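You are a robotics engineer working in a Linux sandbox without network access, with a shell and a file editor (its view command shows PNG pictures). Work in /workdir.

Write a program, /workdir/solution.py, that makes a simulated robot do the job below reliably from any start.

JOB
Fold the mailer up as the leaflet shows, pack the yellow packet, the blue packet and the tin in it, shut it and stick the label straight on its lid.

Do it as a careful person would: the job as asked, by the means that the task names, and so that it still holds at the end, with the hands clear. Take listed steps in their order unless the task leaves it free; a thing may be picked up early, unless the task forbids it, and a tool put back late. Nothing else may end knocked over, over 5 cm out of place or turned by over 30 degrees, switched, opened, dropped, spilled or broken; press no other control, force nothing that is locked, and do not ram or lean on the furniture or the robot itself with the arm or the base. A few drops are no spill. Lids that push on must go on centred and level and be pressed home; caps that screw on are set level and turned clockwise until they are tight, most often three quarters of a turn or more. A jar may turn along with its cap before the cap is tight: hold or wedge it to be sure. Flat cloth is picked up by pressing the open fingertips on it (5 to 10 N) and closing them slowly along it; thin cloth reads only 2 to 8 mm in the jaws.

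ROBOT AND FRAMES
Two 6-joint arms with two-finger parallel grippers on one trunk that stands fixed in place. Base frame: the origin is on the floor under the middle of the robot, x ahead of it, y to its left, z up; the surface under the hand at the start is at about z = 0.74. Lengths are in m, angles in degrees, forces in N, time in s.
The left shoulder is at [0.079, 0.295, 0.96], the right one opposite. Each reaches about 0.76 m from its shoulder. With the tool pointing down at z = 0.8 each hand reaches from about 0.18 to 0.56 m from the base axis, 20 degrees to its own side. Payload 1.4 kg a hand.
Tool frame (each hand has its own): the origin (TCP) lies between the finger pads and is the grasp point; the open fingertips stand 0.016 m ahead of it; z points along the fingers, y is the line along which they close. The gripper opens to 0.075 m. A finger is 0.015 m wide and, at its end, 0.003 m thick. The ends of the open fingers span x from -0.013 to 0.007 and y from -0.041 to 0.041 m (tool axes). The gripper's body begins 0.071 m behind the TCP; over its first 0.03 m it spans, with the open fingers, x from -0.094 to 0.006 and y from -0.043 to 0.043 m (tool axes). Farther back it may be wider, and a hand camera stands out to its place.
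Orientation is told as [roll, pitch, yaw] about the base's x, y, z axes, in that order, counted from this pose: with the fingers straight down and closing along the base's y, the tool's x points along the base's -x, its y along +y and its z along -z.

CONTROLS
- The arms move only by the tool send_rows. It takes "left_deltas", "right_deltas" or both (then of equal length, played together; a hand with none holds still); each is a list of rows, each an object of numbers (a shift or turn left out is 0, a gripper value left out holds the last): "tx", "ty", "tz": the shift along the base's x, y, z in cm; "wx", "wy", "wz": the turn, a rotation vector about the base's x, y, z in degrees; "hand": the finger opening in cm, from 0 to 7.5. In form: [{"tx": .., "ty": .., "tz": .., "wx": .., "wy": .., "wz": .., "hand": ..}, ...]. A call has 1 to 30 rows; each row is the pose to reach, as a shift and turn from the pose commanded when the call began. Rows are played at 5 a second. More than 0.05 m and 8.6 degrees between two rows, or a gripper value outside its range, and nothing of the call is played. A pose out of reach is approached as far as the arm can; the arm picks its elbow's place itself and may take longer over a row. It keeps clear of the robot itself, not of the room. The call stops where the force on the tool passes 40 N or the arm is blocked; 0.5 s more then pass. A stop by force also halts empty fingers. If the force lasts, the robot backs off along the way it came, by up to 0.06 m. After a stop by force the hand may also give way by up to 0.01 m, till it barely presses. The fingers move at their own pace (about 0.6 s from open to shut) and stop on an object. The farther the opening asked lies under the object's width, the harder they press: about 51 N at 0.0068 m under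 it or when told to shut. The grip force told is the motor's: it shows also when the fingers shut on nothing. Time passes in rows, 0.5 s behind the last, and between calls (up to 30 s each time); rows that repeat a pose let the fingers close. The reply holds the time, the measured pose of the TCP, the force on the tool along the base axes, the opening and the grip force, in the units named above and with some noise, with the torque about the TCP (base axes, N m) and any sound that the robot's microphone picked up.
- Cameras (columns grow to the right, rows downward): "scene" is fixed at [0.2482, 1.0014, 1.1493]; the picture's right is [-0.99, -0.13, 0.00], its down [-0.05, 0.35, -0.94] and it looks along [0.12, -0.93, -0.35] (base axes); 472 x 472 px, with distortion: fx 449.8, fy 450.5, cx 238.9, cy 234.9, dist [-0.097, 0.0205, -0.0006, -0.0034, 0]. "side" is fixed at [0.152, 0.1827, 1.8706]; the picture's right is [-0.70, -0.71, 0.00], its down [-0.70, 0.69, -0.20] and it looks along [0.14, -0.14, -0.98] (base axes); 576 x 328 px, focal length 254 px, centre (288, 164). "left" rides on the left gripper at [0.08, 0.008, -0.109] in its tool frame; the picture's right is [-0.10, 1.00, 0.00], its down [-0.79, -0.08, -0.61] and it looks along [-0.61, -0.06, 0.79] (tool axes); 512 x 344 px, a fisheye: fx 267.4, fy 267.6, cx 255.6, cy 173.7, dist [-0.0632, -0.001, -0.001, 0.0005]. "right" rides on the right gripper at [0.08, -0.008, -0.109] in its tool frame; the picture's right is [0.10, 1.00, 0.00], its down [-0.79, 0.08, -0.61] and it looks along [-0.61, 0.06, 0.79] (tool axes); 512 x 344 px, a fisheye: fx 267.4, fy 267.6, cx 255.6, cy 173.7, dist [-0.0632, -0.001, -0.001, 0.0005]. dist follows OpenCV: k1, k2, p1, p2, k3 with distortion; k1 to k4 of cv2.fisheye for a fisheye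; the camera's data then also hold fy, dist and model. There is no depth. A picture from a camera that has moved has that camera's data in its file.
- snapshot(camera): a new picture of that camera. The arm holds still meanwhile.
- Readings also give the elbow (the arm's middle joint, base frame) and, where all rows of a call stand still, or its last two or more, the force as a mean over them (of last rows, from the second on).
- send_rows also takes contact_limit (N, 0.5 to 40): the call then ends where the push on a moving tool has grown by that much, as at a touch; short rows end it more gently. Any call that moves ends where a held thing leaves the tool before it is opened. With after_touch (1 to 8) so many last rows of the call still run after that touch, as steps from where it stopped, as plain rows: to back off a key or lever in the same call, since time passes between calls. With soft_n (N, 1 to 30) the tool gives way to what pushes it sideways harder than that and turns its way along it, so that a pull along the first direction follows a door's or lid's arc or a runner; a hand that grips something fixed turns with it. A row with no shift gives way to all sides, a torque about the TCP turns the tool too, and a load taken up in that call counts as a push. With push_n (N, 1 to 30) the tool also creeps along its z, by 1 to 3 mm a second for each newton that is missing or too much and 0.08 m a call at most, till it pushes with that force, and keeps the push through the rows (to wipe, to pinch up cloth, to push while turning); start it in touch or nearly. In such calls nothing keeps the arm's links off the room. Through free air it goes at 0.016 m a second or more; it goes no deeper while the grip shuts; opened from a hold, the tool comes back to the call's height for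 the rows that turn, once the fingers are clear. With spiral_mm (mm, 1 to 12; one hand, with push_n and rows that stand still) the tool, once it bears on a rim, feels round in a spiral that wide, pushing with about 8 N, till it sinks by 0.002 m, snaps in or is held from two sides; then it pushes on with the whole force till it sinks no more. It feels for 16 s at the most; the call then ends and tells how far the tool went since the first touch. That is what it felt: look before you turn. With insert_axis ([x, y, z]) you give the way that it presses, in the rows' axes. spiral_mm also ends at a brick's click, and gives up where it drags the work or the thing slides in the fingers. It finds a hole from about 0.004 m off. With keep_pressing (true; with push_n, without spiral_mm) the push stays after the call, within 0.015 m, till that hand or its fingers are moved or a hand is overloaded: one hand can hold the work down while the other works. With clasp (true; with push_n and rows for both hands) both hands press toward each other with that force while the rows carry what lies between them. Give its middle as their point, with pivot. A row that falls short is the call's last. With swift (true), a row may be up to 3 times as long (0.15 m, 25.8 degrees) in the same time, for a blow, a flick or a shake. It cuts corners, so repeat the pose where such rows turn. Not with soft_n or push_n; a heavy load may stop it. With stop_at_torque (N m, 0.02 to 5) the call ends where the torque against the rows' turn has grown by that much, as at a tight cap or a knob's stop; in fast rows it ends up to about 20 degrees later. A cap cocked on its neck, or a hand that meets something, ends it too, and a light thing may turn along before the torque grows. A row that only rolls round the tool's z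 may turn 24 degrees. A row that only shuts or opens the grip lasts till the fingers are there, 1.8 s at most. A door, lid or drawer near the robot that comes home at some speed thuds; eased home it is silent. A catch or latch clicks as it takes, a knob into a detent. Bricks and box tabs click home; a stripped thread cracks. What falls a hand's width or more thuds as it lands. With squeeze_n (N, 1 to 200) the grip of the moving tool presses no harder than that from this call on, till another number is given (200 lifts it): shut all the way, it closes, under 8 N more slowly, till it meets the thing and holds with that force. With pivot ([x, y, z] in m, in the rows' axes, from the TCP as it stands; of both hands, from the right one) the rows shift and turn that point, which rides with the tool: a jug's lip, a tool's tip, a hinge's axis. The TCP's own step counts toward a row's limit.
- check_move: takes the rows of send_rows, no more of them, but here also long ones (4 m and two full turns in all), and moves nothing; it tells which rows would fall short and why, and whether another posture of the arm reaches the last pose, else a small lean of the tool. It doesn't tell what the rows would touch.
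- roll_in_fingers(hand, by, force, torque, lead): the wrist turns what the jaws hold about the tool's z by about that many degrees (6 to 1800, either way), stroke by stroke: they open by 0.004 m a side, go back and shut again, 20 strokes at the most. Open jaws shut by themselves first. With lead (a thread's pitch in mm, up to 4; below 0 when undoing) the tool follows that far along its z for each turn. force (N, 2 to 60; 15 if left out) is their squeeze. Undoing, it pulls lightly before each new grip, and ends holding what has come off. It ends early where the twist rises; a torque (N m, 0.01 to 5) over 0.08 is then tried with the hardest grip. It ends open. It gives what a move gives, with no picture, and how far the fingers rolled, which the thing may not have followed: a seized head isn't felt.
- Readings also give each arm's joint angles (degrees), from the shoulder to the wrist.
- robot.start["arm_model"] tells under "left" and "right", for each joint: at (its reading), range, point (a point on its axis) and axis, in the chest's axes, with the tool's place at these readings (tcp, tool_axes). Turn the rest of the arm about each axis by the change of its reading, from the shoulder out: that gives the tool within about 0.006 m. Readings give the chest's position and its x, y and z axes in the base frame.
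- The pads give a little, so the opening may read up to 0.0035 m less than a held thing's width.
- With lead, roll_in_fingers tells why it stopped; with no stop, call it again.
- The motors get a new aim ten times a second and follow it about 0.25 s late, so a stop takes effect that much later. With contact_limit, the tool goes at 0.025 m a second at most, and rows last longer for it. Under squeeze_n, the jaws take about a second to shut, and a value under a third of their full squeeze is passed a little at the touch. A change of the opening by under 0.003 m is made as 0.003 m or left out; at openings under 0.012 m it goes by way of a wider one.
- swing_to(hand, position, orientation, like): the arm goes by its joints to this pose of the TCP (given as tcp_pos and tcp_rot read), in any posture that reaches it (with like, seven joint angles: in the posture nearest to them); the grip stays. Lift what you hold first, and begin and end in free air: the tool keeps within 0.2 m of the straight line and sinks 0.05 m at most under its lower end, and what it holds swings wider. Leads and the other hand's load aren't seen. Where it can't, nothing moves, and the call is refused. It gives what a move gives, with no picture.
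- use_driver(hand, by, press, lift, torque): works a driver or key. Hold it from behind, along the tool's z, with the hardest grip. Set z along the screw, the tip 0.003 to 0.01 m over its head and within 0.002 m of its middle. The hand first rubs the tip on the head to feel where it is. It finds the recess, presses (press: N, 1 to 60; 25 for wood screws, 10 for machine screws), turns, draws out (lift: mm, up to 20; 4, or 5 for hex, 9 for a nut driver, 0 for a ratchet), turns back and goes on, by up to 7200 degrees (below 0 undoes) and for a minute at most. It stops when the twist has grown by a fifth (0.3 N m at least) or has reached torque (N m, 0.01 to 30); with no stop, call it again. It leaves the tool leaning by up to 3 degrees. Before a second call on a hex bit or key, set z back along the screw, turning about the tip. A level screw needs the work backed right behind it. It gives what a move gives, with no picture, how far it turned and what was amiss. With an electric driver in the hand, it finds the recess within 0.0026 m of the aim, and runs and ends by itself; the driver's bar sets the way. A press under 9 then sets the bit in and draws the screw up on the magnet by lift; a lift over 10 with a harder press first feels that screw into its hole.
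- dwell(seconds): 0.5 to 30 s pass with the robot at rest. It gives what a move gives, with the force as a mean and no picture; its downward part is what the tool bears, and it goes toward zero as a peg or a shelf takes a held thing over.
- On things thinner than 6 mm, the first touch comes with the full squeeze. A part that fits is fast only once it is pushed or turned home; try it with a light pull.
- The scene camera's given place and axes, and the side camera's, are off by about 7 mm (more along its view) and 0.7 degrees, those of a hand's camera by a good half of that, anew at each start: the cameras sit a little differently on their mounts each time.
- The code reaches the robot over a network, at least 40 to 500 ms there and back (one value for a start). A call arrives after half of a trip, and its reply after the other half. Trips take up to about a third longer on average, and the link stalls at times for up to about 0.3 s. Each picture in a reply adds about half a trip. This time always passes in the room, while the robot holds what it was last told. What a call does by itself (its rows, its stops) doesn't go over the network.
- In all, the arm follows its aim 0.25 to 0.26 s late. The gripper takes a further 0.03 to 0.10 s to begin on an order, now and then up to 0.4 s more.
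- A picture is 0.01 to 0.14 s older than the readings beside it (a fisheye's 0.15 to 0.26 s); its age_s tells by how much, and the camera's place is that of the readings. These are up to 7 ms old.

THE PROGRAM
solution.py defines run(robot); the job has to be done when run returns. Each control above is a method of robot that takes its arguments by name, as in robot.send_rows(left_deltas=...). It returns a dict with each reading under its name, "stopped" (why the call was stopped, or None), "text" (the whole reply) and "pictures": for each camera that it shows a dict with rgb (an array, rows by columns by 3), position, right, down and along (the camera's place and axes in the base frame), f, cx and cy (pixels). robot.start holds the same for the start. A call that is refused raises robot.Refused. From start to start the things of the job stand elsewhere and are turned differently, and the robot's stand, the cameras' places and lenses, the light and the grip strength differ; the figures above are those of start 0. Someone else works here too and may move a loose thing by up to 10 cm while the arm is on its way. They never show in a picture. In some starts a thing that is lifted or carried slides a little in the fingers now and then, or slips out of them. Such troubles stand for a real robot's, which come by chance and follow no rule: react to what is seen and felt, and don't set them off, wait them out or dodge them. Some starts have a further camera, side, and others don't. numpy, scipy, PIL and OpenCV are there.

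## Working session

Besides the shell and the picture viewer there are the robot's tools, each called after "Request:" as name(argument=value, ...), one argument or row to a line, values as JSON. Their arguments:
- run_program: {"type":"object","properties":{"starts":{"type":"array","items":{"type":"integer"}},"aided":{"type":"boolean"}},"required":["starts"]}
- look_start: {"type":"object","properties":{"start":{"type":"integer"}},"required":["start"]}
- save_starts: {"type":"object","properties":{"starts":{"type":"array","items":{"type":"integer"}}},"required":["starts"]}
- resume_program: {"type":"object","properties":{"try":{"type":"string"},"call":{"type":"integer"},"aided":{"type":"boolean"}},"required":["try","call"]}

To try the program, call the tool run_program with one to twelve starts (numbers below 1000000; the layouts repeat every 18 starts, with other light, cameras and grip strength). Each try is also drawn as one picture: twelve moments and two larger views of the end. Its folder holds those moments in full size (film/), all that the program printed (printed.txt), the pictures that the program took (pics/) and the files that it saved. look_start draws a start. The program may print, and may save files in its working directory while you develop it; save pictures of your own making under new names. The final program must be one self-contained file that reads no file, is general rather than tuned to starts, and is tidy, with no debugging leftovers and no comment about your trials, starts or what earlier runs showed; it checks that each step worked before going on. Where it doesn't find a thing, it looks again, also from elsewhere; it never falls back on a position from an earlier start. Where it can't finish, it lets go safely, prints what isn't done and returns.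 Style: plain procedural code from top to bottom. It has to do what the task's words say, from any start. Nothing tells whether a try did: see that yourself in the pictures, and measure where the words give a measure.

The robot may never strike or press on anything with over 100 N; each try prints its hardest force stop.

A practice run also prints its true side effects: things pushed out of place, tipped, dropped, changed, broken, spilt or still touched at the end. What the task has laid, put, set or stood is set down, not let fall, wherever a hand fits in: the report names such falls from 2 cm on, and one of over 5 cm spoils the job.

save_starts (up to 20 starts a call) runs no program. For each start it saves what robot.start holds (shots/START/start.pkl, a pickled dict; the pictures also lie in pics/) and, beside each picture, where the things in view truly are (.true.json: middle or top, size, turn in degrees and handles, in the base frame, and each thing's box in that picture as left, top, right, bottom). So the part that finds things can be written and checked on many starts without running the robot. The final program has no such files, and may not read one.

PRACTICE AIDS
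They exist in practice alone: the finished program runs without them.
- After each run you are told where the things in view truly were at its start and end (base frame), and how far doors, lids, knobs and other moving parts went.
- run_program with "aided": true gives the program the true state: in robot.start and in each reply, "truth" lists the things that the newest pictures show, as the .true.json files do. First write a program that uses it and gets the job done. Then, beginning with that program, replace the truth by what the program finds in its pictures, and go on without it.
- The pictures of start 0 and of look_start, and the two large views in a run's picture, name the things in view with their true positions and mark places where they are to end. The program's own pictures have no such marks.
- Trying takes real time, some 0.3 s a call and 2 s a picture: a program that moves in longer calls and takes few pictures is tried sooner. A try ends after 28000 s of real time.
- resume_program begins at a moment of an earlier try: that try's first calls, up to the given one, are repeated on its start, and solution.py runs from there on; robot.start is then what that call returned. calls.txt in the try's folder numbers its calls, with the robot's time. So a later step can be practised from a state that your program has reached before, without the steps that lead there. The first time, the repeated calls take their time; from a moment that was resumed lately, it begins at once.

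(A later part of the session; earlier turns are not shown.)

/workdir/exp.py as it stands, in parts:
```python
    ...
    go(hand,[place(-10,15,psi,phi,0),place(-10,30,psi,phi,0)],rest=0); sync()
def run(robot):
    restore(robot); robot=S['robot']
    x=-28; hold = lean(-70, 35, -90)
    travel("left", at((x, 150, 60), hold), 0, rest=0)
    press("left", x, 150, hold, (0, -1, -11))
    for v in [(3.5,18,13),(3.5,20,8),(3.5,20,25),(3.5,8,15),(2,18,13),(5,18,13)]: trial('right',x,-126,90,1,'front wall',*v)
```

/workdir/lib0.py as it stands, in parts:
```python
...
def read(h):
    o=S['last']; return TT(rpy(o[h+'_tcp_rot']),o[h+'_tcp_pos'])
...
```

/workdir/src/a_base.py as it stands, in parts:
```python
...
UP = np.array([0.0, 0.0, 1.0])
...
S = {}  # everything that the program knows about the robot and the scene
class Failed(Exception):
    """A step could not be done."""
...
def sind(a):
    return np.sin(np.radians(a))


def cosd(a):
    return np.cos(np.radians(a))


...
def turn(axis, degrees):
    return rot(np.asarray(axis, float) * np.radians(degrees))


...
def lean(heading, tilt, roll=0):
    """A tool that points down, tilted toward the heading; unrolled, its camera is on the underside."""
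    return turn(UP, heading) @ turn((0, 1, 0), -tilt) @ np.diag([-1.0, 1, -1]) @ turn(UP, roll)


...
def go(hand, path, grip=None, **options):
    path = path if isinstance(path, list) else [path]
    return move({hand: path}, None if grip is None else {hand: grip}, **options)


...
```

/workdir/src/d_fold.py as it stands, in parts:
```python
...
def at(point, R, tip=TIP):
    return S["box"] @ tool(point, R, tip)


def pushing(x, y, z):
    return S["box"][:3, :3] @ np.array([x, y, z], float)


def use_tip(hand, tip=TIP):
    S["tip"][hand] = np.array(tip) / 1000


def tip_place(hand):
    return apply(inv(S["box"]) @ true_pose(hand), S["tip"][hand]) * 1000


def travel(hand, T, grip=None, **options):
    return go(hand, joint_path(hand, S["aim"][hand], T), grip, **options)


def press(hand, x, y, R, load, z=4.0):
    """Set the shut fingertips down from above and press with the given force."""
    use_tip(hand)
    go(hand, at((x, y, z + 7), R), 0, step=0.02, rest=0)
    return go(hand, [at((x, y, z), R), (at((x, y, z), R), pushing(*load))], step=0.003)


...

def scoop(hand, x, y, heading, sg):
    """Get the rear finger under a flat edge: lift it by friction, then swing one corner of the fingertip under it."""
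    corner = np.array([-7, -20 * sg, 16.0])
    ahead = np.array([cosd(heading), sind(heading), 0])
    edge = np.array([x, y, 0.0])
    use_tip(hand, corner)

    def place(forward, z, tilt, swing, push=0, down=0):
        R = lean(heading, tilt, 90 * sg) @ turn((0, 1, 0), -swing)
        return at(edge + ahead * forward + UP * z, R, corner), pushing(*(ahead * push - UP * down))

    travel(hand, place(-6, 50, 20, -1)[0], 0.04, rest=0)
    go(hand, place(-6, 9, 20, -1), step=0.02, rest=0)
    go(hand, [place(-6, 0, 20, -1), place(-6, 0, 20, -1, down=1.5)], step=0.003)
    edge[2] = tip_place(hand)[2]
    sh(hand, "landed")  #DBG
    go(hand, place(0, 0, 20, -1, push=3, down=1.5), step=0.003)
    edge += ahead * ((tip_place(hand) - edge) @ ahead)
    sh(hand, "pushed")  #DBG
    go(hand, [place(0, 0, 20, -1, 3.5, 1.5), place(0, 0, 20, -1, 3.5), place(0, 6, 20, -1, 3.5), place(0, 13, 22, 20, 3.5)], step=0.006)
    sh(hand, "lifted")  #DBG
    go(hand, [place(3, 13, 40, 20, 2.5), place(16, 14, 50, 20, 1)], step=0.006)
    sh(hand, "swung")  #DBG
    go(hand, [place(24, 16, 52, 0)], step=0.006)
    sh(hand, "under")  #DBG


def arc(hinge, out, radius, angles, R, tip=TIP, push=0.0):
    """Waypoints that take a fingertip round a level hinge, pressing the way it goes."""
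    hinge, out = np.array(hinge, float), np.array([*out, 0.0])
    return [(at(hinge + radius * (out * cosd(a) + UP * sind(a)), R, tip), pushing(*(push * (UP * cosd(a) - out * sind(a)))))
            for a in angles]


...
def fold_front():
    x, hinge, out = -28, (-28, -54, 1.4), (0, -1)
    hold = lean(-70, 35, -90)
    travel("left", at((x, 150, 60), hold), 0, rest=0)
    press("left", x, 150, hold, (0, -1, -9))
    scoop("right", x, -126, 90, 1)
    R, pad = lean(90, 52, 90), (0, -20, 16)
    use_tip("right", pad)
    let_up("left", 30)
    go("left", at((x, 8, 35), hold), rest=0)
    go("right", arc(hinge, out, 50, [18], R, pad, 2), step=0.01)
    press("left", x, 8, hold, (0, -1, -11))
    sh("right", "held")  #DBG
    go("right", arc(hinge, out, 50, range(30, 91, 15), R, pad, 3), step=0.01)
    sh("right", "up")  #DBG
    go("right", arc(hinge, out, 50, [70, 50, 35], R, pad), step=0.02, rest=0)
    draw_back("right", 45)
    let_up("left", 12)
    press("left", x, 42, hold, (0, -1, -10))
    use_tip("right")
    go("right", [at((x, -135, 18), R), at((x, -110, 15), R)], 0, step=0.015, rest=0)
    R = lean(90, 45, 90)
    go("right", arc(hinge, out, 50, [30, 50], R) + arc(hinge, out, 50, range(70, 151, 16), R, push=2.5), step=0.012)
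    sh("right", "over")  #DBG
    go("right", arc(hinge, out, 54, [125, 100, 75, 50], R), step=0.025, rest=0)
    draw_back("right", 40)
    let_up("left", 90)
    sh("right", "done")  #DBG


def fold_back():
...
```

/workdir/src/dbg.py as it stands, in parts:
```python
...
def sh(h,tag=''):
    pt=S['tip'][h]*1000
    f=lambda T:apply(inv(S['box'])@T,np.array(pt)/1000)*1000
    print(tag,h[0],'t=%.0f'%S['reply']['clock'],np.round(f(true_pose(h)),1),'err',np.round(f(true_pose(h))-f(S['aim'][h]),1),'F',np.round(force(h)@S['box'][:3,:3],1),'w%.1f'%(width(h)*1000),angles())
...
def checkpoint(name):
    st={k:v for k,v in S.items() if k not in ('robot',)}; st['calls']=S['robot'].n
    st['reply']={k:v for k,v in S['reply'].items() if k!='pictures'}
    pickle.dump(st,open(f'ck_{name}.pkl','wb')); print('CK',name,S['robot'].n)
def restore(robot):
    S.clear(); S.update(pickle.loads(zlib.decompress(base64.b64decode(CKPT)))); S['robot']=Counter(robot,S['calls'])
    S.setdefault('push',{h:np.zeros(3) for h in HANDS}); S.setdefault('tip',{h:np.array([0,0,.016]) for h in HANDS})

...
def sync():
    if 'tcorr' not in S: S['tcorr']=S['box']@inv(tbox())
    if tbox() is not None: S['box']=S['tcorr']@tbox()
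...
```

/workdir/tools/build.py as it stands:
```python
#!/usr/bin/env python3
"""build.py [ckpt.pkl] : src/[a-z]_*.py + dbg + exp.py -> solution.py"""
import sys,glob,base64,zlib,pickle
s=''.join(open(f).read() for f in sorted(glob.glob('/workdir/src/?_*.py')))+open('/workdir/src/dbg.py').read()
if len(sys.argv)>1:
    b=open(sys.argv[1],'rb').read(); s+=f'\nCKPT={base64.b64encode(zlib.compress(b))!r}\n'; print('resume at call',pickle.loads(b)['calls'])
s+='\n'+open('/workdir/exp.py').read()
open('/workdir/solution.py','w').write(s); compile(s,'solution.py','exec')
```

```bash
cd /workdir && for t in 026 027 028 029 030; do echo == $t; cat runs/${t}_start5/printed.txt | cut -c1-260; done; cat tmp/d1.py
```

```text
== 026
landed r t=138 [ -28.1 -131.7   -0.1] err [-0.1  0.3 -0.1] F [0.7 0.1 4.3] w39.9  | [0.397, -0.003, 0.741] 6.0 t0
pushed r t=139 [ -27.7 -125.5    0.2] err [0.3 0.5 0.4] F [-1.5 -4.1  2.2] w40.3  | [0.397, -0.003, 0.742] 6.0 t0
lifted r t=142 [ -27.7 -124.5   19.3] err [ 0.3  0.  -2.6] F [-0.1 -3.  -1.6] w40.3 bw=5 fw=2 | [0.397, -0.002, 0.746] 6.0 t5
swung r t=146 [ -34.2 -114.8   25.8] err [-6.2  9.7  3.9] F [-0.2 -0.1  1.7] w40.0 fw=1 | [0.397, -0.002, 0.741] 6.0 t0
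under r t=149 [ -28.6 -101.2   21.4] err [-0.6  0.3 -0.5] F [-1.6  0.4  0.7] w40.0 fw=1 | [0.397, -0.002, 0.741] 6.0 t0
held r t=157 [-26.5 -96.3  25.8] err [1.5 4.6 7.3] F [-0.1 -0.2  0.3] w40.0 fw=1 | [0.397, -0.003, 0.741] 6.0 t0
up r t=160 [-30.9 -45.1  56.4] err [-2.9  8.9  5. ] F [ 1.3 -0.2 -0.6] w40.0 fw=1 | [0.397, -0.003, 0.741] 6.0 t0
over r t=176 [-29.8 -10.8  19.3] err [-1.8 -0.1 -7.1] F [-1.1 -0.6  1.1] w0.0 fw=1 | [0.398, -0.003, 0.741] 6.0 t0
done r t=182 [ -26.4 -117.6   72.3] err [ 1.6 -0.6  1.2] F [-0.7  0.7 -0.3] w0.0 fw=1 | [0.398, -0.003, 0.741] 6.0 t0
CK front 69
landed l t=200 [ -2.3 301.4   1.3] err [-2.3 -2.1  1.3] F [0.2 0.5 3.6] w40.0 fw=1 | [0.398, -0.003, 0.741] 6.0 t0
pushed l t=202 [ -2.4 299.4   1.5] err [-2.4  1.9  0.2] F [0.5 4.5 1.3] w40.3 fw=1 | [0.398, -0.003, 0.741] 6.0 t0
lifted l t=204 [ -2.9 298.6  22.5] err [-2.9  0.2 -0.8] F [-0.4  2.9 -1.2] w40.2 fw=1 bw=3 lid=3 | [0.398, -0.003, 0.741] 6.0 t0
swung l t=208 [ -2.4 297.   24.5] err [-2.4 -1.3  1.2] F [-0.6  2.3  0.7] w40.1 tf=1 fw=1 bw=4 lid=4 | [0.398, -0.003, 0.741] 6.0 t0
under l t=211 [ -1.  279.   20.2] err [-1.   3.7 -3. ] F [-1.2  0.2  0.2] w40.0 tf=2 fw=1 bw=5 lid=4 | [0.398, -0.003, 0.741] 6.0 t0
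up l t=216 [ -0.1  47.6 219.1] err [-0.1  1.3 -2.1] F [-1.9  1.7  0.2] w40.0 tf=4 bw=85 fw=1 lid=10 | [0.398, -0.003, 0.741] 6.0 t0
behind l t=231 [ -2.  111.9  28.8] err [-2.   1.9  0.8] F [-1.2  0.5  0.8] w0.0 bw=48 lid=2 tf=1 | [0.398, -0.003, 0.742] 6.0 t0
over l t=234 [-1.7 84.5 46.7] err [-1.7  3.  -2.3] F [-0.6  1.  -0.8] w0.0 fw=3 bw=61 lid=2 | [0.398, -0.004, 0.744] 6.0 t3
over l t=236 [-1.  58.1 52.6] err [-1.   4.1 -3.8] F [-0.6  3.5  0.5] w0.0 bw=76 fw=5 lid=1 | [0.399, -0.01, 0.746] 6.0 t5
over l t=238 [-2.2 27.5 42.1] err [-2.2  1.  -6.9] F [-1.3  2.2  0.2] w0.0 bw=72 fw=1 | [0.402, -0.045, 0.742] 10.0 t1
over l t=240 [-1.3  8.7 24.6] err [-1.3  1.4 -6. ] F [-1.3  0.8  1.2] w0.0 bw=63 lid=2 fw=1 | [0.402, -0.077, 0.741] 11.0 t0
done l t=245 [-10.2 134.3  89.5] err [-2.9 -0.  -0.3] F [ 0.2 -0.  -0.3] w0.0 tf=1 lid=1 fw=1 bw=43 | [0.402, -0.077, 0.742] 11.0 t0
CK back 97
== 027
landed r t=138 [ -28.6 -131.6    0.1] err [-0.6  0.4  0.1] F [0.5 0.3 4.6] w39.9  | [0.397, -0.003, 0.742] 6.0 t0
pushed r t=139 [ -27.6 -125.6    0.5] err [0.4 0.4 0.4] F [-0.7 -4.2  1.9] w40.2  | [0.397, -0.003, 0.742] 6.0 t0
lifted r t=142 [ -28.2 -126.9   11.4] err [-0.2 -1.3 -1.7] F [ 2.  -3.6 -1.5] w40.3 lid=1 bw=1 | [0.397, -0.003, 0.744] 6.0 t1
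swung r t=144 [ -30.9 -107.2   14.4] err [-2.9  2.5  0.4] F [ 0.4 -0.3  1.4] w40.0  | [0.397, -0.003, 0.742] 6.0 t0
under r t=146 [ -27.2 -101.4   15.8] err [ 0.8  0.3 -0.3] F [-2.1  0.7  0.9] w40.0  | [0.397, -0.003, 0.742] 6.0 t0
held r t=156 [-26.5 -96.   24.2] err [1.5 5.5 7.3] F [ 0.3 -0.1  0.1] w40.0  | [0.397, -0.003, 0.741] 6.0 t0
up r t=159 [-29.8 -44.3  56.6] err [-1.8  9.7  5.2] F [ 1.3 -0.4 -0.9] w40.0  | [0.397, -0.003, 0.741] 6.0 t0
over r t=176 [-31.  -10.   21.1] err [-3.   0.7 -5.3] F [-1.5 -0.7  0.9] w0.0  | [0.397, -0.003, 0.741] 6.0 t0
done r t=182 [ -27.5 -117.8   70.4] err [ 0.5 -0.8 -0.6] F [ 0.4  0.6 -0.5] w0.0  | [0.398, -0.004, 0.741] 6.0 t0
CK front 70
landed l t=199 [ -1.5 302.8   1.1] err [-1.5 -0.7  1.1] F [-1.1  0.2  3.7] w39.9  | [0.398, -0.003, 0.741] 6.0 t0
pushed l t=201 [ -1.6 300.6   1.4] err [-1.6  3.1  0.3] F [-2.1  4.2  1.8] w40.3  | [0.398, -0.003, 0.741] 6.0 t0
lifted l t=204 [ -1.3 302.2  13.3] err [-1.3  1.6 -0.8] F [ 1.6  3.8 -1. ] w40.3 bw=1 lid=1 | [0.398, -0.003, 0.741] 6.0 t0
swung l t=206 [  4.6 297.   11.2] err [ 4.6 12.4 -3.9] F [-1.7  4.1  1.2] w40.0  | [0.399, -0.006, 0.741] 6.0 t0
under l t=208 [  0.1 276.   17.3] err [ 0.1 -0.5  0.2] F [-1.1 -0.5  0.8] w40.0  | [0.399, -0.006, 0.741] 6.0 t0
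up l t=213 [  0.9  41.2 222.2] err [ 0.9 -5.2  1. ] F [-0.8 -0.2 -0.3] w40.0  | [0.399, -0.006, 0.741] 6.0 t0
behind l t=229 [ -0.3 109.5  27.9] err [-0.3 -0.5 -0.1] F [0.1 0.5 1.5] w0.0  | [0.399, -0.006, 0.741] 6.0 t0
over l t=231 [ 0.2 81.3 49.1] err [ 0.2 -0.2  0.1] F [ 0.1  0.2 -1.2] w0.0  | [0.399, -0.006, 0.741] 6.0 t0
over l t=233 [ 0.1 48.9 60. ] err [ 0.1 -5.1  3.6] F [-1.3  0.5  0.7] w0.0  | [0.399, -0.005, 0.741] 6.0 t0
over l t=235 [-2.4 23.  49.7] err [-2.4 -3.5  0.7] F [-0.2  0.3  0.7] w0.0  | [0.399, -0.005, 0.741] 6.0 t0
over l t=237 [-3.2  8.8 23.9] err [-3.2  1.4 -6.7] F [-1.1  1.1  0.6] w0.0  | [0.399, -0.005, 0.741] 6.0 t0
done l t=242 [ -7.2 133.4  91.4] err [ 0.2 -0.9  1.7] F [ 0.5  0.1 -0.4] w0.0  | [0.399, -0.005, 0.741] 6.0 t0
CK back 98
== 028
(3.5, 12, 15, 12, 28, 0, 30) 8(0.5,0.7,10.4) 8(0.7,0.0,11.4) 7(-0.7,0.3,10.8) 14(5.8,3.1,12.1) 21(19.6,2.5,10.7)
(3.5, 20, 15, 12, 28, 0, 30) 8(0.1,1.0,10.7) 10(0.9,-0.8,12.2) 12(1.8,-0.3,13.1) 13(5.0,1.8,11.2) 20(19.2,2.2,10.0)
(2.5, 20, 15, 12, 28, 0, 30) 7(-0.2,1.6,9.2) 9(0.4,-0.1,11.7) 10(0.4,0.1,12.2) 14(5.7,2.5,12.1) 21(20.1,1.6,10.9)
(5, 20, 15, 12, 28, 0, 30) 6(1.1,-0.3,8.9) 11(1.9,-1.5,12.6) 13(2.7,-1.1,13.5) 14(5.7,1.0,12.3) 20(19.6,0.6,10.1)
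(3.5, 20, 8, 12, 35, -10, 25) 8(0.6,-0.8,10.4) 0(12.3,-3.6,15.4) 0(18.1,-1.6,16.7) 0(12.2,2.8,14.8) 0(21.5,-0.5,11.0)
(3.5, 20, 25, 12, 28, 0, 35) 7(0.6,0.2,10.9) 0(14.5,-0.1,15.8) 0(14.3,2.1,17.6) 0(11.6,4.2,14.3) 0(22.8,-0.8,12.0)
(3.5, 20, 15, 9, 20, 0, 30) 3(0.6,0.5,5.7) 5(0.4,-0.4,7.7) 6(-0.7,-0.2,8.2) 12(6.7,2.7,8.7) 17(19.9,1.5,5.5)
(3.5, 20, 15, 18, 35, 0, 30) 12(1.1,0.1,15.2) 16(2.0,-1.2,18.7) 17(2.2,-1.1,18.9) 16(4.5,0.6,16.9) 25(21.2,1.8,15.3)
(3.5, 30, 15, 12, 35, 5, 30) 7(0.5,-0.1,9.1) 11(1.5,-1.8,11.9) 13(2.3,-1.7,13.1) 12(3.6,-0.5,11.8) 20(20.4,0.7,9.0)
(3.5, 12, 15, 12, 28, 0, 30) 7(0.8,-1.1,9.2) 9(1.6,-2.0,11.0) 11(1.5,-1.7,12.4) 12(3.7,0.8,12.0) 20(20.6,1.6,9.3)
== 029
(3.5, 18, 13, 14, 28, 0, 30) 0(14.1,2.7,18.4) 0(9.5,4.7,15.6) 0(21.3,0.1,14.0)
(3.5, 20, 8, 12, 35, -10, 25) 0(18.4,-1.5,19.4) 0(12.4,3.5,15.4) 0(20.3,-0.8,11.9)
(3.5, 20, 25, 12, 28, 0, 35) 0(12.9,2.1,19.3) 0(10.6,6.5,14.2) 0(22.5,0.7,11.2)
(3.5, 12, 10, 14, 24, 0, 25) 10(0.0,-0.9,13.6) 16(5.6,4.0,14.5) 21(19.7,2.9,10.6)
(3.5, 25, 15, 14, 28, 0, 30) 14(2.2,0.0,15.6) 13(2.6,0.6,13.5) 22(19.5,1.9,11.8)
(2.5, 18, 13, 14, 28, 0, 30) 11(0.6,0.3,13.4) 13(4.7,2.7,12.3) 22(19.8,1.9,11.6)
(3.5, 18, 20, 14, 28, 0, 30) 14(2.1,-0.6,15.1) 15(3.2,0.9,14.8) 22(20.3,2.6,11.8)
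(3.5, 18, 13, 14, 28, 0, 30) 11(-0.9,-0.4,13.7) 19(7.3,-2.6,14.3) 21(17.9,-0.4,12.1)
(3.5, 20, 8, 12, 35, -10, 25) 8(-2.7,-1.0,10.6) 16(7.0,-3.6,11.7) 20(19.4,-2.4,10.0)
(3.5, 20, 25, 12, 28, 0, 35) 16(1.6,0.8,14.7) 17(6.4,-1.4,12.4) 21(19.4,-0.1,9.8)
(3.5, 12, 10, 14, 24, 0, 25) 11(-0.2,0.2,13.3) 20(8.3,-2.6,15.3) 21(19.3,-0.7,11.0)
(3.5, 25, 15, 14, 28, 0, 30) 12(-0.0,-0.9,14.0) 20(7.5,-3.0,15.1) 21(18.9,-2.4,11.7)
(2.5, 18, 13, 14, 28, 0, 30) 12(-0.5,1.1,14.1) 19(5.7,-2.3,14.9) 22(19.6,-0.8,12.2)
(3.5, 18, 20, 14, 28, 0, 30) 14(0.1,2.4,15.8) 14(1.5,0.9,12.9) 22(19.0,-1.5,12.3)
== 030
(3.5, 18, 13) [ -28.  -125.6   -0. ] p 0.2(-0.0,0.5,0.2) N 0.3(0.5,0.5,0.3) up 1.0(0.2,0.4,8.4) dw 0.5(0.3,0.3,8.4) s5 0.7(0.2,-0.3,10.1) s15 1.1(0.2,-0.5,11.0) s25 1.0(0.6,-0.3,12.2) s35 1.3(0.8,-0.4,12.9)
(3.5, 20, 8) [ -28.  -125.8   -0.3] p -0.2(-0.0,1.7,0.2) N 0.3(0.5,1.7,0.5) up 0.8(0.8,1.9,9.8) dw 0.4(0.8,1.9,9.9) s5 0.8(0.6,1.0,11.5) s15 1.0(0.8,1.0,10.8) s25 1.3(0.9,1.1,11.0) s35 17.8(15.0,-5.0,19.3)
(3.5, 20, 25) [ -28.  -126.1    1. ] p -0.9(-0.0,1.4,0.3) N -0.6(0.5,1.4,0.6) up -0.2(0.7,1.6,9.6) dw 0.0(0.7,1.5,9.8) s5 -0.7(0.4,0.1,10.6) s15 -0.5(0.5,0.1,11.5) s25 0.0(0.5,-0.1,11.6) s35 -0.3(0.5,-0.1,10.7)
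(3.5, 8, 15) [ -28.  -125.6   -0.1] p -0.8(0.0,-0.7,0.2) N -0.6(0.5,-0.9,0.4) up 0.2(0.3,-0.9,10.2) dw 0.3(0.4,-0.9,10.3) s5 -0.2(0.8,-1.2,10.8) s15 -0.7(1.1,-1.2,11.8) s25 -1.0(0.9,-1.2,11.5) s35 -0.8(0.9,-1.5,11.3)
(2, 18, 13) [ -28.  -125.7   -0.2] p -0.5(0.0,-0.1,0.4) N -0.4(-0.2,-0.0,0.5) up 0.5(-0.4,0.6,8.8) dw 0.3(-0.3,0.6,8.9) s5 -0.3(-0.6,-0.7,11.5) s15 -0.1(-0.2,-0.6,11.6) s25 -0.1(0.3,-0.6,12.4) s35 -0.1(0.3,-0.4,12.0)
(5, 18, 13) [ -28.  -125.6   -0.3] p -0.4(-0.0,1.4,0.4) N -0.2(1.1,1.3,0.8) up 0.5(1.1,1.1,9.8) dw 0.6(1.2,1.1,9.9) s5 -0.3(1.0,0.7,10.4) s15 0.0(1.3,0.5,10.4) s25 -0.6(1.7,0.4,11.3) s35 -0.4(2.0,0.2,12.5)
import sys; sys.path.insert(0,'/workdir/tools')
from design import *
def front(sgn,rs,boxes):
  def f(x):
    yaw,X,hh,ht,hr,ph,pt=x; out=[]
    for xc,yc,fs in boxes:
        FE=feeder(fs); B=on_table(xc,yc,yaw); H=lambda Y:(B@tool((X,Y,3),lean(hh,ht,rs+hr)),0)
        tc={'left':{'base':1,'back':1,'lid':1},'right':{'front':3}}
        for o,z in (((12,15,-4),0),((12,15,30),20),((0,50,30),20)):
            out.append((B,{},{'right':(B@tool((X,-127,z),spatula(90,*o,sgn),(-7,-20*sgn,16)),40),'left':H(90)},tc,FE))
        for a in (30,90,141):
            out.append((B,{'front':a},{'right':(B@tool((X,-54-52*cosd(a),52*sind(a)),lean(ph,pt,90*sgn),(0,-20*sgn,16)),40),'left':H(14)},tc,FE))
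    return out
  return f
def back(sgn,rs,boxes):
  def f(x):
    yaw,X,hY,hh,ht,hr,ph,pt,fh,ft,fr=x; out=[]
    for xc,yc,fs in boxes:
        FE=feeder(fs);B=on_table(xc,yc,yaw); H=(B@tool((X,hY,3),lean(hh,ht,rs+hr)),0); Fe=(B@tool((X,-58,3),lean(fh,ft,rs+fr)),0)
        tipL=(-7,-20*sgn,16); ht_={'right':{'base':1}}
        for o,z in (((12,15,-4),0),((12,15,30),20),((0,50,30),20)):
            out.append((B,{'front':80,'back':z/4.2},{'left':(B@tool((X,298,z),spatula(-90,*o,sgn),tipL),40),'right':H},{**ht_,'left':{'tuck':3}},FE))
        for a in (30,105):
            out.append((B,{'front':80,'back':a,'lid':7},{'left':(B@tool((X,54+225*cosd(a+5),225*sind(a+5)),lean(ph,pt,90*sgn),(0,-20*sgn,16)),40),'right':H},{**ht_,'left':{'tuck':3}},FE))
        for a,r in ((62,55),(141,55)):
            out.append((B,{'front':80,'back':a},{'left':(B@tool((X,54+r*cosd(a),r*sind(a)),lean(ph,pt+(10 if a<70 else -10),90*sgn)),0),'right':Fe},{'right':{'base':1,'front':1},'left':{'back':1}},FE))
    return out
  return f
if __name__=='__main__':
  boxes=((.37,.06,10),(.44,.08,13),(.44,.16,9))
  for sgn in (1,-1):
    for rs in (90,-90): print(sgn,rs,end=' '); report(front(sgn,rs,boxes)([0,-30,-70,35,0,85,52]))
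  boxes=((.37,.06,10),(.44,.08,13))
  print(); optimise(back(-1,90,boxes),[5,0,0,60,20,0,-75,55,80,50,0],[5,10,5,20,5,20,10,3,10,3,10],iters=14,pop=16,extra=lambda x:(max(0,x[9]-54)/3)**2+(max(0,x[7]-56)/3)**2+(max(0,x[2]-5)/10)**2)
```

View /workdir/start0/pics/000_scene.png

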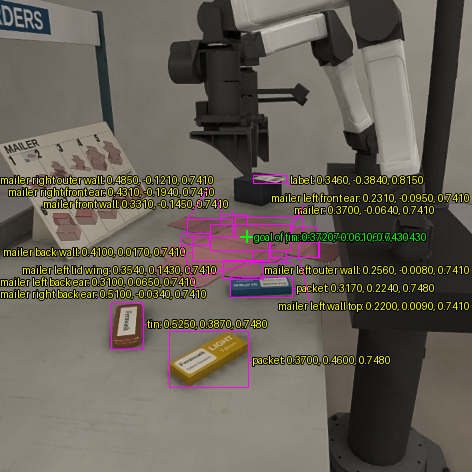

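```bash
cd /workdir
python3 - <<'E'
s=open('/workdir/src/d_fold.py').read()
a=s.index('def scoop('); b=s.index('def arc(')
new='''def scoop(hand, x, y, heading, sg):
    """Get the rear finger under a flat edge: lift it by friction, then swing the fingertip's other corner under it."""
    corner = np.array([-7, -20 * sg, 16.0])
    ahead = np.array([cosd(heading), sind(heading), 0])
    edge = np.array([x, y, 0.0])
    use_tip(hand, corner)

    def place(forward, z, yaw, tilt, swing, push=0, down=0):
        R = lean(heading + sg * yaw, tilt, 90 * sg) @ turn((0, 1, 0), -swing)
        return at(edge + ahead * forward + UP * z, R, corner), pushing(*(ahead * push - UP * down))

    for yaw, tilt, push in ((10, 14, 2.5), (14, 12, 2.2), (8, 18, 3.2), (18, 15, 2.5), (12, 10, 3.5)):
        level = (yaw, tilt, -yaw * tilt / 45)
        travel(hand, place(-6, 30, *level)[0], 0.04, rest=0)
        go(hand, place(-6, 9, *level), step=0.02, rest=0)
        go(hand, [place(-6, 0, *level), place(-6, 0, *level, down=1.5)], step=0.003)
        edge[2] = tip_place(hand)[2]
        go(hand, place(0, 0, *level, 2.5, 1.5), step=0.003)
        edge += ahead * ((tip_place(hand) - edge) @ ahead)
        go(hand, [place(0, 0, *level, push), place(0, 13, *level, push), place(0, 13, yaw, tilt, 25, push)], step=0.006, twist=6)
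        sh(hand, "swung")  #DBG
        if (tip_place(hand) - edge) @ ahead < 6:
            go(hand, [place(0, 13, 0, 28, 25, push), place(4, 13, 0, 50, 25, 2), place(18, 14, 0, 50, 20)], step=0.006, rest=0)
            sh(hand, "under")  #DBG
            return
        go(hand, [place(-8, 16, yaw, tilt, 0), place(-8, 30, yaw, tilt, 0)], rest=0)
    raise Failed("no finger got under the card")


'''
s=s[:a]+new+s[b:]
s=s.replace('press("left", x, 150, hold, (0, -1, -9))','press("left", x, 150, hold, (0, -1, -11))')
open('/workdir/src/d_fold.py','w').write(s)
open('/workdir/exp.py','w').write('''def run(robot):
    restore(robot); robot=S['robot']
    fold_front(); sync(); checkpoint('front')
    fold_back(); sync(); checkpoint('back')
''')
E
python3 tools/build.py runs/025_start5/ck_cal.pkl && python3 tools/dry.py
```

```text
resume at call 43
limits: 0 [] [] {'left': 31, 'right': 25}
```

Request:
resume_program(
  try="025_start5",
  call=43,
  aided=true,
)

```text
start 5: the program ran to its end; ended at 240 s after 51 calls; force stops 0; side effects: refill front is still touched; picture: runs/031_start5/film.png
truly, at the start (base frame, m): mailer middle [0.397, -0.002, 0.741], turned 6.0 degrees; packet middle [0.563, 0.312, 0.748], turned 127.0 degrees; mailer inside top [0.397, 0.002, 0.743], turned 6.0 degrees; packet middle [0.331, 0.41, 0.748], turned 55.0 degrees; tin middle [0.487, 0.504, 0.748], turned 121.0 degrees; label middle [0.266, -0.317, 0.815], turned -97.0 degrees; label feeder middle [0.304, -0.322, 0.777], turned -97.0 degrees; mailer tuck flap middle [0.369, 0.261, 0.741], turned to -0.0 degrees (shut 90.0, open 0.0); mailer left lid wing middle [0.272, 0.164, 0.741], turned to 0.0 degrees (shut 90.0, open 0.0); mailer lid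 middle [0.378, 0.176, 0.741], turned to -0.0 degrees (shut 90.0, open 0.0); mailer left back ear middle [0.277, 0.074, 0.741], turned to 0.0 degrees (shut 90.0, open 0.0); mailer back wall middle [0.388, 0.088, 0.741], turned to -0.0 degrees (shut 90.0, open 0.0); mailer right lid wing middle [0.484, 0.187, 0.741], turned to 0.0 degrees (shut 90.0, open 0.0); mailer right back ear middle [0.499, 0.098, 0.741], turned to 0.0 degrees (shut 90.0, open 0.0); mailer left outer wall middle [0.27, -0.016, 0.741], turned to -0.0 degrees (shut 90.0, open 0.0); mailer left front ear middle [0.296, -0.103, 0.741], turned to -0.0 degrees (shut 90.0, open 0.0)
truly, at the end (base frame, m): mailer middle [0.424, -0.135, 0.766], turned 5.0 degrees; packet middle [0.563, 0.312, 0.748], turned 127.0 degrees; mailer inside top [0.424, -0.131, 0.766], turned 5.0 degrees; packet middle [0.331, 0.41, 0.748], turned 55.0 degrees; tin middle [0.487, 0.504, 0.748], turned 121.0 degrees; label middle [0.266, -0.317, 0.815], turned -97.0 degrees; mailer tuck flap middle [0.402, 0.099, 0.822], turned to 0.5 degrees (shut 90.0, open 0.0); mailer back wall middle [0.416, -0.05, 0.743], turned to 28.9 degrees (shut 90.0, open 0.0); mailer left back ear middle [0.305, -0.063, 0.743], turned to 0.2 degrees (shut 90.0, open 0.0); mailer left outer wall middle [0.297, -0.147, 0.767], turned to 0.9 degrees (shut 90.0, open 0.0); mailer front wall middle [0.432, -0.215, 0.806], turned to -0.2 degrees (shut 90.0, open 0.0); mailer lid middle [0.409, 0.029, 0.774], turned to 31.7 degrees (shut 90.0, open 0.0); mailer right back ear middle [0.527, -0.041, 0.743], turned to 0.1 degrees (shut 90.0, open 0.0); mailer right outer wall middle [0.551, -0.123, 0.767], turned to 0.9 degrees (shut 90.0, open 0.0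); mailer left front ear middle [0.321, -0.225, 0.806], turned to 0.3 degrees (shut 90.0, open 0.0); mailer left lid wing middle [0.303, 0.018, 0.774], turned to 0.1 degrees (shut 90.0, open 0.0)
truly, parts that move: mailer tuck flap turns from 90 (shut) to 0 (open) degrees: -0 at the start, -11 to 20.6 on the way, 0.5 at the end; mailer left lid wing turns from 90 (shut) to 0 (open) degrees: 0 at the start, 0 to 0.1 on the way, 0.1 at the end; mailer lid turns from 90 (shut) to 0 (open) degrees: -0 at the start, -1.1 to 70.2 on the way, 31.7 at the end; mailer left back ear turns from 90 (shut) to 0 (open) degrees: 0 at the start, 0 to 0.2 on the way, 0.2 at the end; mailer back wall turns from 90 (shut) to 0 (open) degrees: -0 at the start, -0.1 to 84.9 on the way, 28.9 at the end; mailer right lid wing turns from 90 (shut) to 0 (open) degrees: 0 at the start, 0 to 0 on the way, 0 at the end; mailer right back ear turns from 90 (shut) to 0 (open) degrees: 0 at the start, 0 to 0.1 on the way, 0.1 at the end; mailer left outer wall turns from 90 (shut) to 0 (open) degrees: -0 at the start, -0 to 3.2 on the way, 0.9 at the end
swung r t=142 [ -26.8 -120.3   13.7] err [1.2 5.3 0.7] F [ 1.2 -0.8 -1. ] w40.0  | [0.397, -0.003, 0.742] 6.0 t0
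under r t=145 [ -28.1 -106.7   14.3] err [-0.1  0.9  0.4] F [-1.9 -0.7  1.1] w40.0  | [0.397, -0.003, 0.742] 6.0 t0
held r t=155 [-27.5 -96.4  24.9] err [0.5 5.1 8.1] F [-0.7  0.   0.3] w40.0  | [0.397, -0.003, 0.741] 6.0 t0
up r t=158 [-32.2 -45.   55.7] err [-4.2  9.   4.3] F [-0.1 -0.3 -0.5] w40.0  | [0.397, -0.003, 0.741] 6.0 t0
over r t=174 [-29.5 -10.7  19.1] err [-1.5 -0.  -7.3] F [-1.6 -0.6  0.6] w0.0  | [0.398, -0.003, 0.741] 6.0 t0
done r t=180 [ -27.2 -118.    72.1] err [ 0.8 -1.   1. ] F [-0.8  0.7 -0.4] w0.0  | [0.398, -0.003, 0.741] 6.0 t0
CK front 68
swung l t=202 [ -0.5 300.   13.4] err [-0.5  0.7 -0.7] F [ 1.   2.4 -0.9] w40.2 bw=2 lid=2 | [0.398, -0.003, 0.741] 6.0 t0
under l t=205 [ -1.  286.5  10.7] err [-1.   5.2 -4.3] F [-2.4  1.7  0.8] w40.1 tf=1 bw=3 lid=3 | [0.398, -0.003, 0.741] 6.0 t0
up l t=210 [ -1.1  47.1 222. ] err [-1.1  0.7  0.7] F [-1.6  1.7 -0.2] w40.0 tf=4 bw=85 lid=10 | [0.398, -0.003, 0.741] 6.0 t0
behind l t=226 [  1.2 116.1  31.6] err [1.2 6.1 3.6] F [-0.5  7.9  6.7] w0.0 bw=28 tf=2 lid=-1 | [0.421, -0.12, 0.743] 7.0 t2
over l t=228 [ 9.1 87.8 66.8] err [ 9.1  6.3 17.8] F [-0.8 11.   7. ] w0.0 tf=14 bw=28 lid=13 low=1 | [0.421, -0.126, 0.745] 6.0 t4
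over l t=230 [ 5.7 52.7 67.7] err [ 5.7 -1.3 11.3] F [-0.   4.   3.4] w0.0 bw=24 tf=21 lid=42 low=3 row=2 | [0.423, -0.136, 0.76] 6.0 t20
over l t=232 [ 9.7 20.4 79.2] err [ 9.7 -6.1 30.2] F [-2.5  8.7 12.4] w0.0 bw=20 tf=-11 lid=70 low=3 row=2 | [0.424, -0.137, 0.76] 6.0 t20
over l t=234 [-2.6 10.7 25.3] err [-2.6  3.3 -5.3] F [-1.3  1.4  0.3] w0.0 bw=25 lid=58 low=2 row=2 | [0.424, -0.138, 0.76] 5.0 t20
done l t=239 [ -7.4 132.3  90.5] err [ 0.  -2.1  0.7] F [-0.2 -0.6 -0.5] w0.0 bw=29 low=1 lid=32 row=1 | [0.424, -0.135, 0.766] 5.0 t27
CK back 94
```

View /workdir/runs/031_start5/film.png

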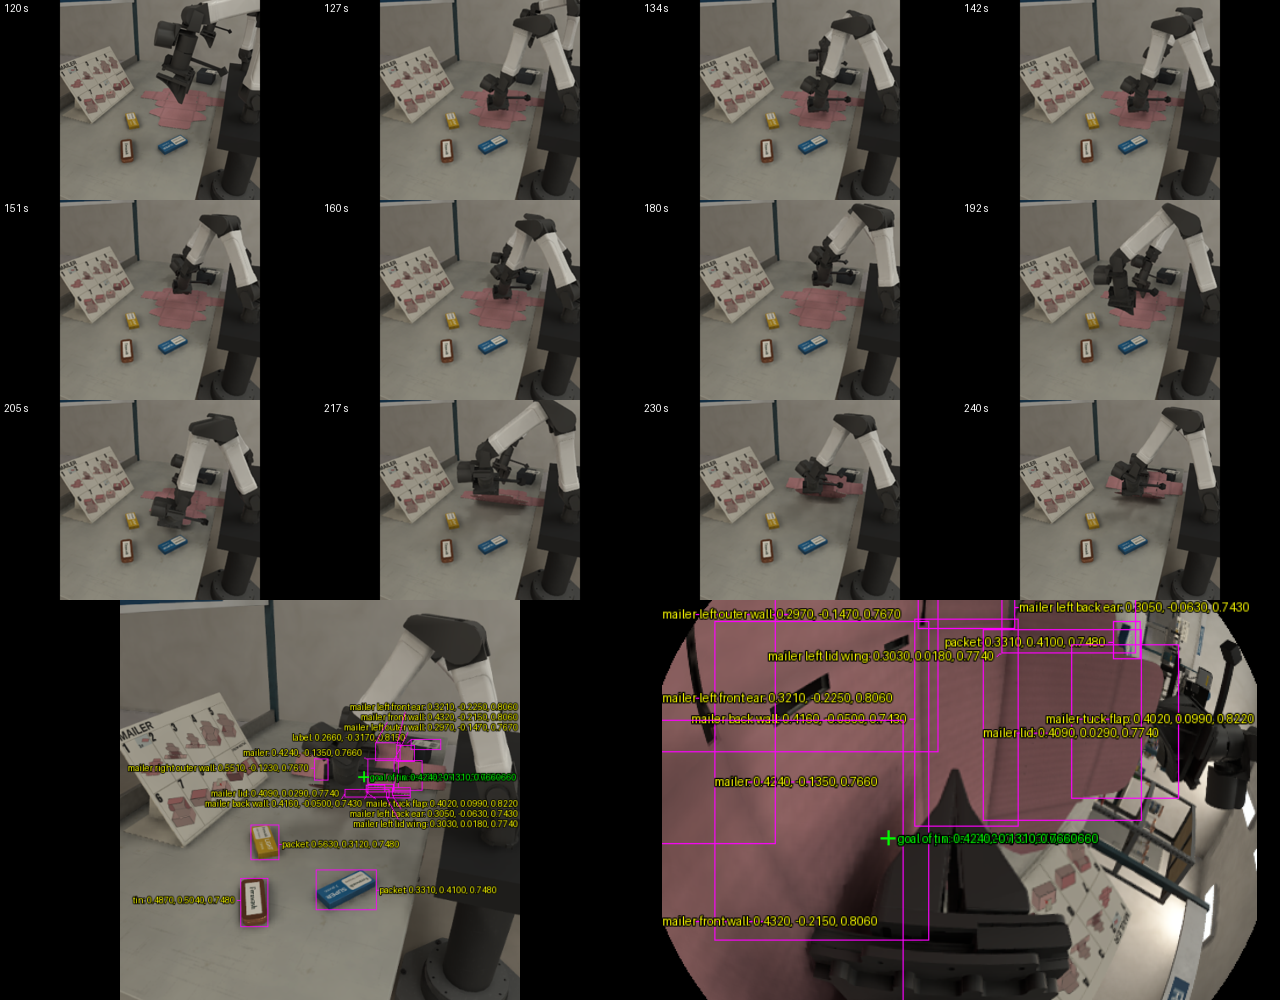

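```bash
cd /workdir && cat > exp.py <<'E'
def zc():
    return [x['centre'][2] for x in S['truth'] if x['name']=='mailer'][0]
def trial(hand,x,y,heading,sg,N,psi,phi,bias,lift,sig,down):
    corner = np.array([-7, -20 * sg, 16.0]); ahead = np.array([cosd(heading), sind(heading), 0]); edge = np.array([x, y, 0.0]); use_tip(hand, corner)
    def place(forward, z, yaw, tilt, swing, push=0, down=0):
        R = lean(heading+sg*yaw, tilt, 90 * sg) @ turn((0, 1, 0), -swing)
        return at(edge + ahead * forward + UP * z, R, corner), pushing(*(ahead * push - UP * down))
    o=(psi,phi,-psi*phi/57+bias)
    go(hand, [place(-6, 20, *o), place(-6, 8, *o)], 0.04, step=0.02, rest=0)
    go(hand, [place(-6, 0, *o), place(-6, 0, *o, down=down)], step=0.003)
    edge[2] = tip_place(hand)[2]
    go(hand, place(0, 0, *o, push=N, down=down), step=0.003)
    edge += ahead * ((tip_place(hand) - edge) @ ahead)
    go(hand, [place(0, 0, *o, N), place(0, lift, *o, N)], step=0.006); a=zc(); d0=(tip_place(hand)-edge)@ahead
    go(hand, [place(0, lift, psi, phi, sig, N)],twist=6); b=zc(); d1=(tip_place(hand)-edge)@ahead
    go(hand, [place(0, lift, 0, 30, sig, N), place(4, lift, 0, 50, sig, 2), place(18, 14, 0, 50, 20)], step=0.006); c=zc()
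    print('T',N,psi,phi,bias,lift,sig,down,*['%.0f'%((v-.74)*1000) for v in (a,b,c)],'%.1f %.1f'%(d0,d1),file=LOG)
    go(hand,[place(-14,16,0,45,0),place(-14,25,0,30,0)],rest=0); sync()
    return c>0.7435
def run(robot):
    global LOG
    LOG=open('log.txt','w')
    restore(robot); robot=S['robot']; sync()
    x=-28; hold = lean(-70, 35, -90)
    travel("left", at((x, 150, 60), hold), 0, rest=0)
    press("left", x, 150, hold, (0, -1, -12))
    travel('right',at((x,-135,40),lean(95,15,90)),0.04)
    rng=np.random.default_rng(0); out=''
    for i in range(70):
        v=[rng.choice(c).item() for c in ([2.5,3.5,4.5],[5,9,15],[10,16,24],[0,-6],[8,13],[20,28],[1.5,3])]
        out+='%d'%trial('right',x+rng.uniform(-8,8),-126,90,1,*v)
    print(out); LOG.close()
E
python3 tools/build.py runs/025_start5/ck_cal.pkl
```

```text
resume at call 43
```

Request:
resume_program(
  try="025_start5",
  call=43,
  aided=true,
)

```text
start 5: the program ran to its end; ended at 1222 s after 494 calls; force stops 0; side effects: refill lid is still touched; picture: runs/032_start5/film.png
truly, at the start (base frame, m): mailer middle [0.397, -0.002, 0.741], turned 6.0 degrees; packet middle [0.563, 0.312, 0.748], turned 127.0 degrees; mailer inside top [0.397, 0.002, 0.743], turned 6.0 degrees; packet middle [0.331, 0.41, 0.748], turned 55.0 degrees; tin middle [0.487, 0.504, 0.748], turned 121.0 degrees; label middle [0.266, -0.317, 0.815], turned -97.0 degrees; label feeder middle [0.304, -0.322, 0.777], turned -97.0 degrees; mailer tuck flap middle [0.369, 0.261, 0.741], turned to -0.0 degrees (shut 90.0, open 0.0); mailer left lid wing middle [0.272, 0.164, 0.741], turned to 0.0 degrees (shut 90.0, open 0.0); mailer lid middle [0.378, 0.176, 0.741], turned to -0.0 degrees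 (shut 90.0, open 0.0); mailer left back ear middle [0.277, 0.074, 0.741], turned to 0.0 degrees (shut 90.0, open 0.0); mailer back wall middle [0.388, 0.088, 0.741], turned to -0.0 degrees (shut 90.0, open 0.0); mailer right lid wing middle [0.484, 0.187, 0.741], turned to 0.0 degrees (shut 90.0, open 0.0); mailer right back ear middle [0.499, 0.098, 0.741], turned to 0.0 degrees (shut 90.0, open 0.0); mailer left outer wall middle [0.27, -0.016, 0.741], turned to -0.0 degrees (shut 90.0, open 0.0); mailer left front ear middle [0.296, -0.103, 0.741], turned to -0.0 degrees (shut 90.0, open 0.0)
truly, at the end (base frame, m): mailer middle [0.402, 0.002, 0.742], turned 8.0 degrees; packet middle [0.563, 0.312, 0.748], turned 127.0 degrees; mailer inside top [0.401, 0.006, 0.743], turned 8.0 degrees; packet middle [0.331, 0.41, 0.748], turned 55.0 degrees; tin middle [0.487, 0.504, 0.748], turned 121.0 degrees; label middle [0.266, -0.317, 0.815], turned -97.0 degrees; mailer lid middle [0.376, 0.179, 0.741], turned to 0.1 degrees (shut 90.0, open 0.0); mailer front wall middle [0.415, -0.088, 0.742], turned to 1.0 degrees (shut 90.0, open 0.0); mailer back wall middle [0.389, 0.091, 0.742], turned to -0.2 degrees (shut 90.0, open 0.0); mailer left lid wing middle [0.271, 0.164, 0.742], turned to 0.3 degrees (shut 90.0, open 0.0); mailer left front ear middle [0.304, -0.102, 0.742], turned to -0.0 degrees (shut 90.0, open 0.0); mailer left back ear middle [0.279, 0.074, 0.742], turned to 0.1 degrees (shut 90.0, open 0.0); mailer tuck flap middle [0.364, 0.264, 0.742], turned to 0.0 degrees (shut 90.0, open 0.0); mailer right lid wing middle [0.482, 0.194, 0.742], turned to 0.1 degrees (shut 90.0, open 0.0); mailer right front ear middle [0.525, -0.071, 0.742], turned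 to -0.1 degrees (shut 90.0, open 0.0); mailer right back ear middle [0.5, 0.105, 0.742], turned to 0.0 degrees (shut 90.0, open 0.0)
truly, parts that move: mailer tuck flap turns from 90 (shut) to 0 (open) degrees: -0 at the start, -0 to -0 on the way, 0 at the end; mailer left lid wing turns from 90 (shut) to 0 (open) degrees: 0 at the start, 0 to 0.3 on the way, 0.3 at the end; mailer lid turns from 90 (shut) to 0 (open) degrees: -0 at the start, -0 to 3.1 on the way, 0.1 at the end; mailer left back ear turns from 90 (shut) to 0 (open) degrees: 0 at the start, 0 to 0.1 on the way, 0.1 at the end; mailer back wall turns from 90 (shut) to 0 (open) degrees: -0 at the start, -0.2 to 2.8 on the way, -0.2 at the end; mailer right lid wing turns from 90 (shut) to 0 (open) degrees: 0 at the start, 0 to 0.1 on the way, 0.1 at the end; mailer right back ear turns from 90 (shut) to 0 (open) degrees: 0 at the start, 0 to 0 on the way, 0 at the end; mailer left outer wall turns from 90 (shut) to 0 (open) degrees: -0 at the start, -0.1 to -0 on the way, -0 at the end
1111111111111111111111111111111111111111111111111111111111111111111111
```

```bash
cd /workdir; cat runs/032_start5/log.txt | cut -c3- | awk '{printf "%s |", $0; if(NR%3==0) print ""}'
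```

```text
4.5 9 16 0 8 20 1.5 3 4 9 0.3 -0.0 |2.5 9 24 -6 13 28 3.0 6 8 10 0.1 1.2 |3.5 15 10 -6 13 20 1.5 6 7 9 0.1 1.0 |
4.5 15 24 -6 8 20 3.0 3 6 8 0.0 1.6 |2.5 5 16 0 8 20 1.5 3 4 9 0.1 0.3 |2.5 9 16 0 13 28 1.5 6 7 10 0.3 1.1 |
4.5 15 16 -6 13 28 3.0 4 7 9 -0.1 1.3 |4.5 15 10 -6 13 28 3.0 6 5 10 0.3 1.2 |3.5 9 24 -6 8 28 3.0 3 5 9 -0.2 1.9 |
3.5 5 10 -6 13 28 1.5 5 6 9 0.4 0.9 |2.5 15 10 0 13 28 1.5 5 5 10 -0.0 0.6 |2.5 9 24 0 8 28 3.0 3 3 10 1.1 1.5 |
4.5 9 16 0 13 20 3.0 5 6 9 0.5 0.8 |4.5 15 10 -6 8 28 1.5 3 3 9 0.1 0.4 |3.5 9 24 0 13 28 3.0 5 7 10 0.1 2.0 |
2.5 5 16 -6 8 28 3.0 3 4 10 0.3 0.6 |3.5 9 16 -6 8 20 1.5 3 5 10 -0.0 0.5 |3.5 9 24 -6 13 20 1.5 5 8 9 0.1 1.7 |
3.5 9 16 -6 8 28 1.5 3 5 10 -0.2 0.8 |3.5 15 24 -6 13 20 1.5 6 7 9 0.4 0.5 |4.5 15 24 -6 13 20 1.5 6 8 9 0.3 1.8 |
4.5 15 24 0 8 28 3.0 4 6 11 1.0 2.1 |3.5 15 10 0 8 20 3.0 3 3 8 -0.0 0.5 |4.5 15 10 0 13 28 1.5 5 5 9 0.2 0.9 |
4.5 5 24 -6 8 28 3.0 3 6 10 0.7 1.7 |2.5 5 10 0 13 20 3.0 6 6 8 0.6 0.8 |2.5 5 16 -6 13 20 3.0 5 6 9 0.3 0.4 |
3.5 15 24 0 13 28 1.5 6 6 10 -0.2 0.0 |2.5 15 10 0 8 20 3.0 3 4 8 0.1 0.7 |2.5 15 16 -6 13 20 3.0 5 6 9 0.6 0.9 |
3.5 9 16 -6 13 28 3.0 5 7 10 0.6 0.9 |4.5 5 16 0 13 20 3.0 6 6 10 0.3 0.7 |4.5 9 10 -6 13 20 3.0 6 6 10 0.6 1.2 |
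4.5 15 24 0 8 20 1.5 3 3 9 0.3 -0.1 |2.5 9 16 0 13 28 3.0 5 5 9 2.4 2.8 |4.5 5 24 0 8 20 1.5 3 3 8 0.3 0.1 |
2.5 9 16 -6 13 28 1.5 5 7 10 -0.2 0.6 |2.5 9 24 -6 13 20 3.0 5 7 9 0.0 1.2 |3.5 15 24 0 8 20 1.5 3 5 9 0.0 0.9 |
4.5 5 24 -6 13 28 3.0 5 8 10 0.3 2.3 |3.5 15 24 0 13 20 1.5 6 7 9 -0.1 0.9 |4.5 15 10 -6 8 28 3.0 3 2 11 0.2 0.9 |
4.5 9 24 0 13 28 3.0 6 5 10 0.5 0.3 |3.5 9 24 0 13 20 1.5 6 6 10 0.4 0.3 |4.5 15 16 -6 13 20 3.0 6 7 9 0.2 0.9 |
2.5 9 10 -6 13 28 3.0 5 5 10 0.6 1.2 |2.5 5 16 0 13 28 1.5 5 6 10 0.2 0.9 |2.5 15 10 -6 13 20 1.5 5 6 10 -0.1 0.6 |
4.5 15 10 0 13 28 1.5 5 5 11 -0.1 0.5 |4.5 5 10 -6 8 20 1.5 3 4 9 0.2 0.5 |4.5 9 24 0 8 20 1.5 3 3 9 0.4 -0.1 |
4.5 5 24 0 8 28 3.0 3 3 11 0.4 0.1 |2.5 5 10 -6 8 20 3.0 2 4 7 0.9 1.2 |4.5 9 24 -6 8 20 3.0 3 6 10 0.2 1.7 |
3.5 9 24 -6 8 28 3.0 3 5 10 0.1 1.9 |3.5 15 10 -6 13 20 1.5 6 7 10 -0.1 0.9 |4.5 15 16 -6 8 20 1.5 3 5 9 -0.1 0.5 |
3.5 15 10 -6 13 20 3.0 5 6 9 0.4 1.3 |4.5 5 16 -6 13 20 1.5 5 7 10 0.4 0.9 |3.5 9 16 -6 8 28 1.5 3 4 11 0.1 0.7 |
3.5 15 10 -6 8 20 1.5 4 4 8 0.6 0.6 |4.5 5 24 0 13 20 1.5 5 6 9 0.5 0.3 |3.5 15 16 -6 13 28 3.0 5 7 10 0.3 1.1 |
4.5 5 24 0 13 28 1.5 5 5 10 0.3 -0.0 |3.5 9 24 0 8 20 3.0 2 5 9 0.3 1.2 |2.5 5 16 -6 8 20 3.0 3 4 8 0.2 0.7 |
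2.5 15 10 -6 8 28 3.0 3 3 10 1.2 1.6 |4.5 9 10 0 13 28 3.0 5 5 10 0.2 0.7 |4.5 9 10 -6 13 28 1.5 5 5 10 0.3 0.7 |
3.5 5 16 -6 13 28 1.5 6 7 10 0.5 0.9 |
```

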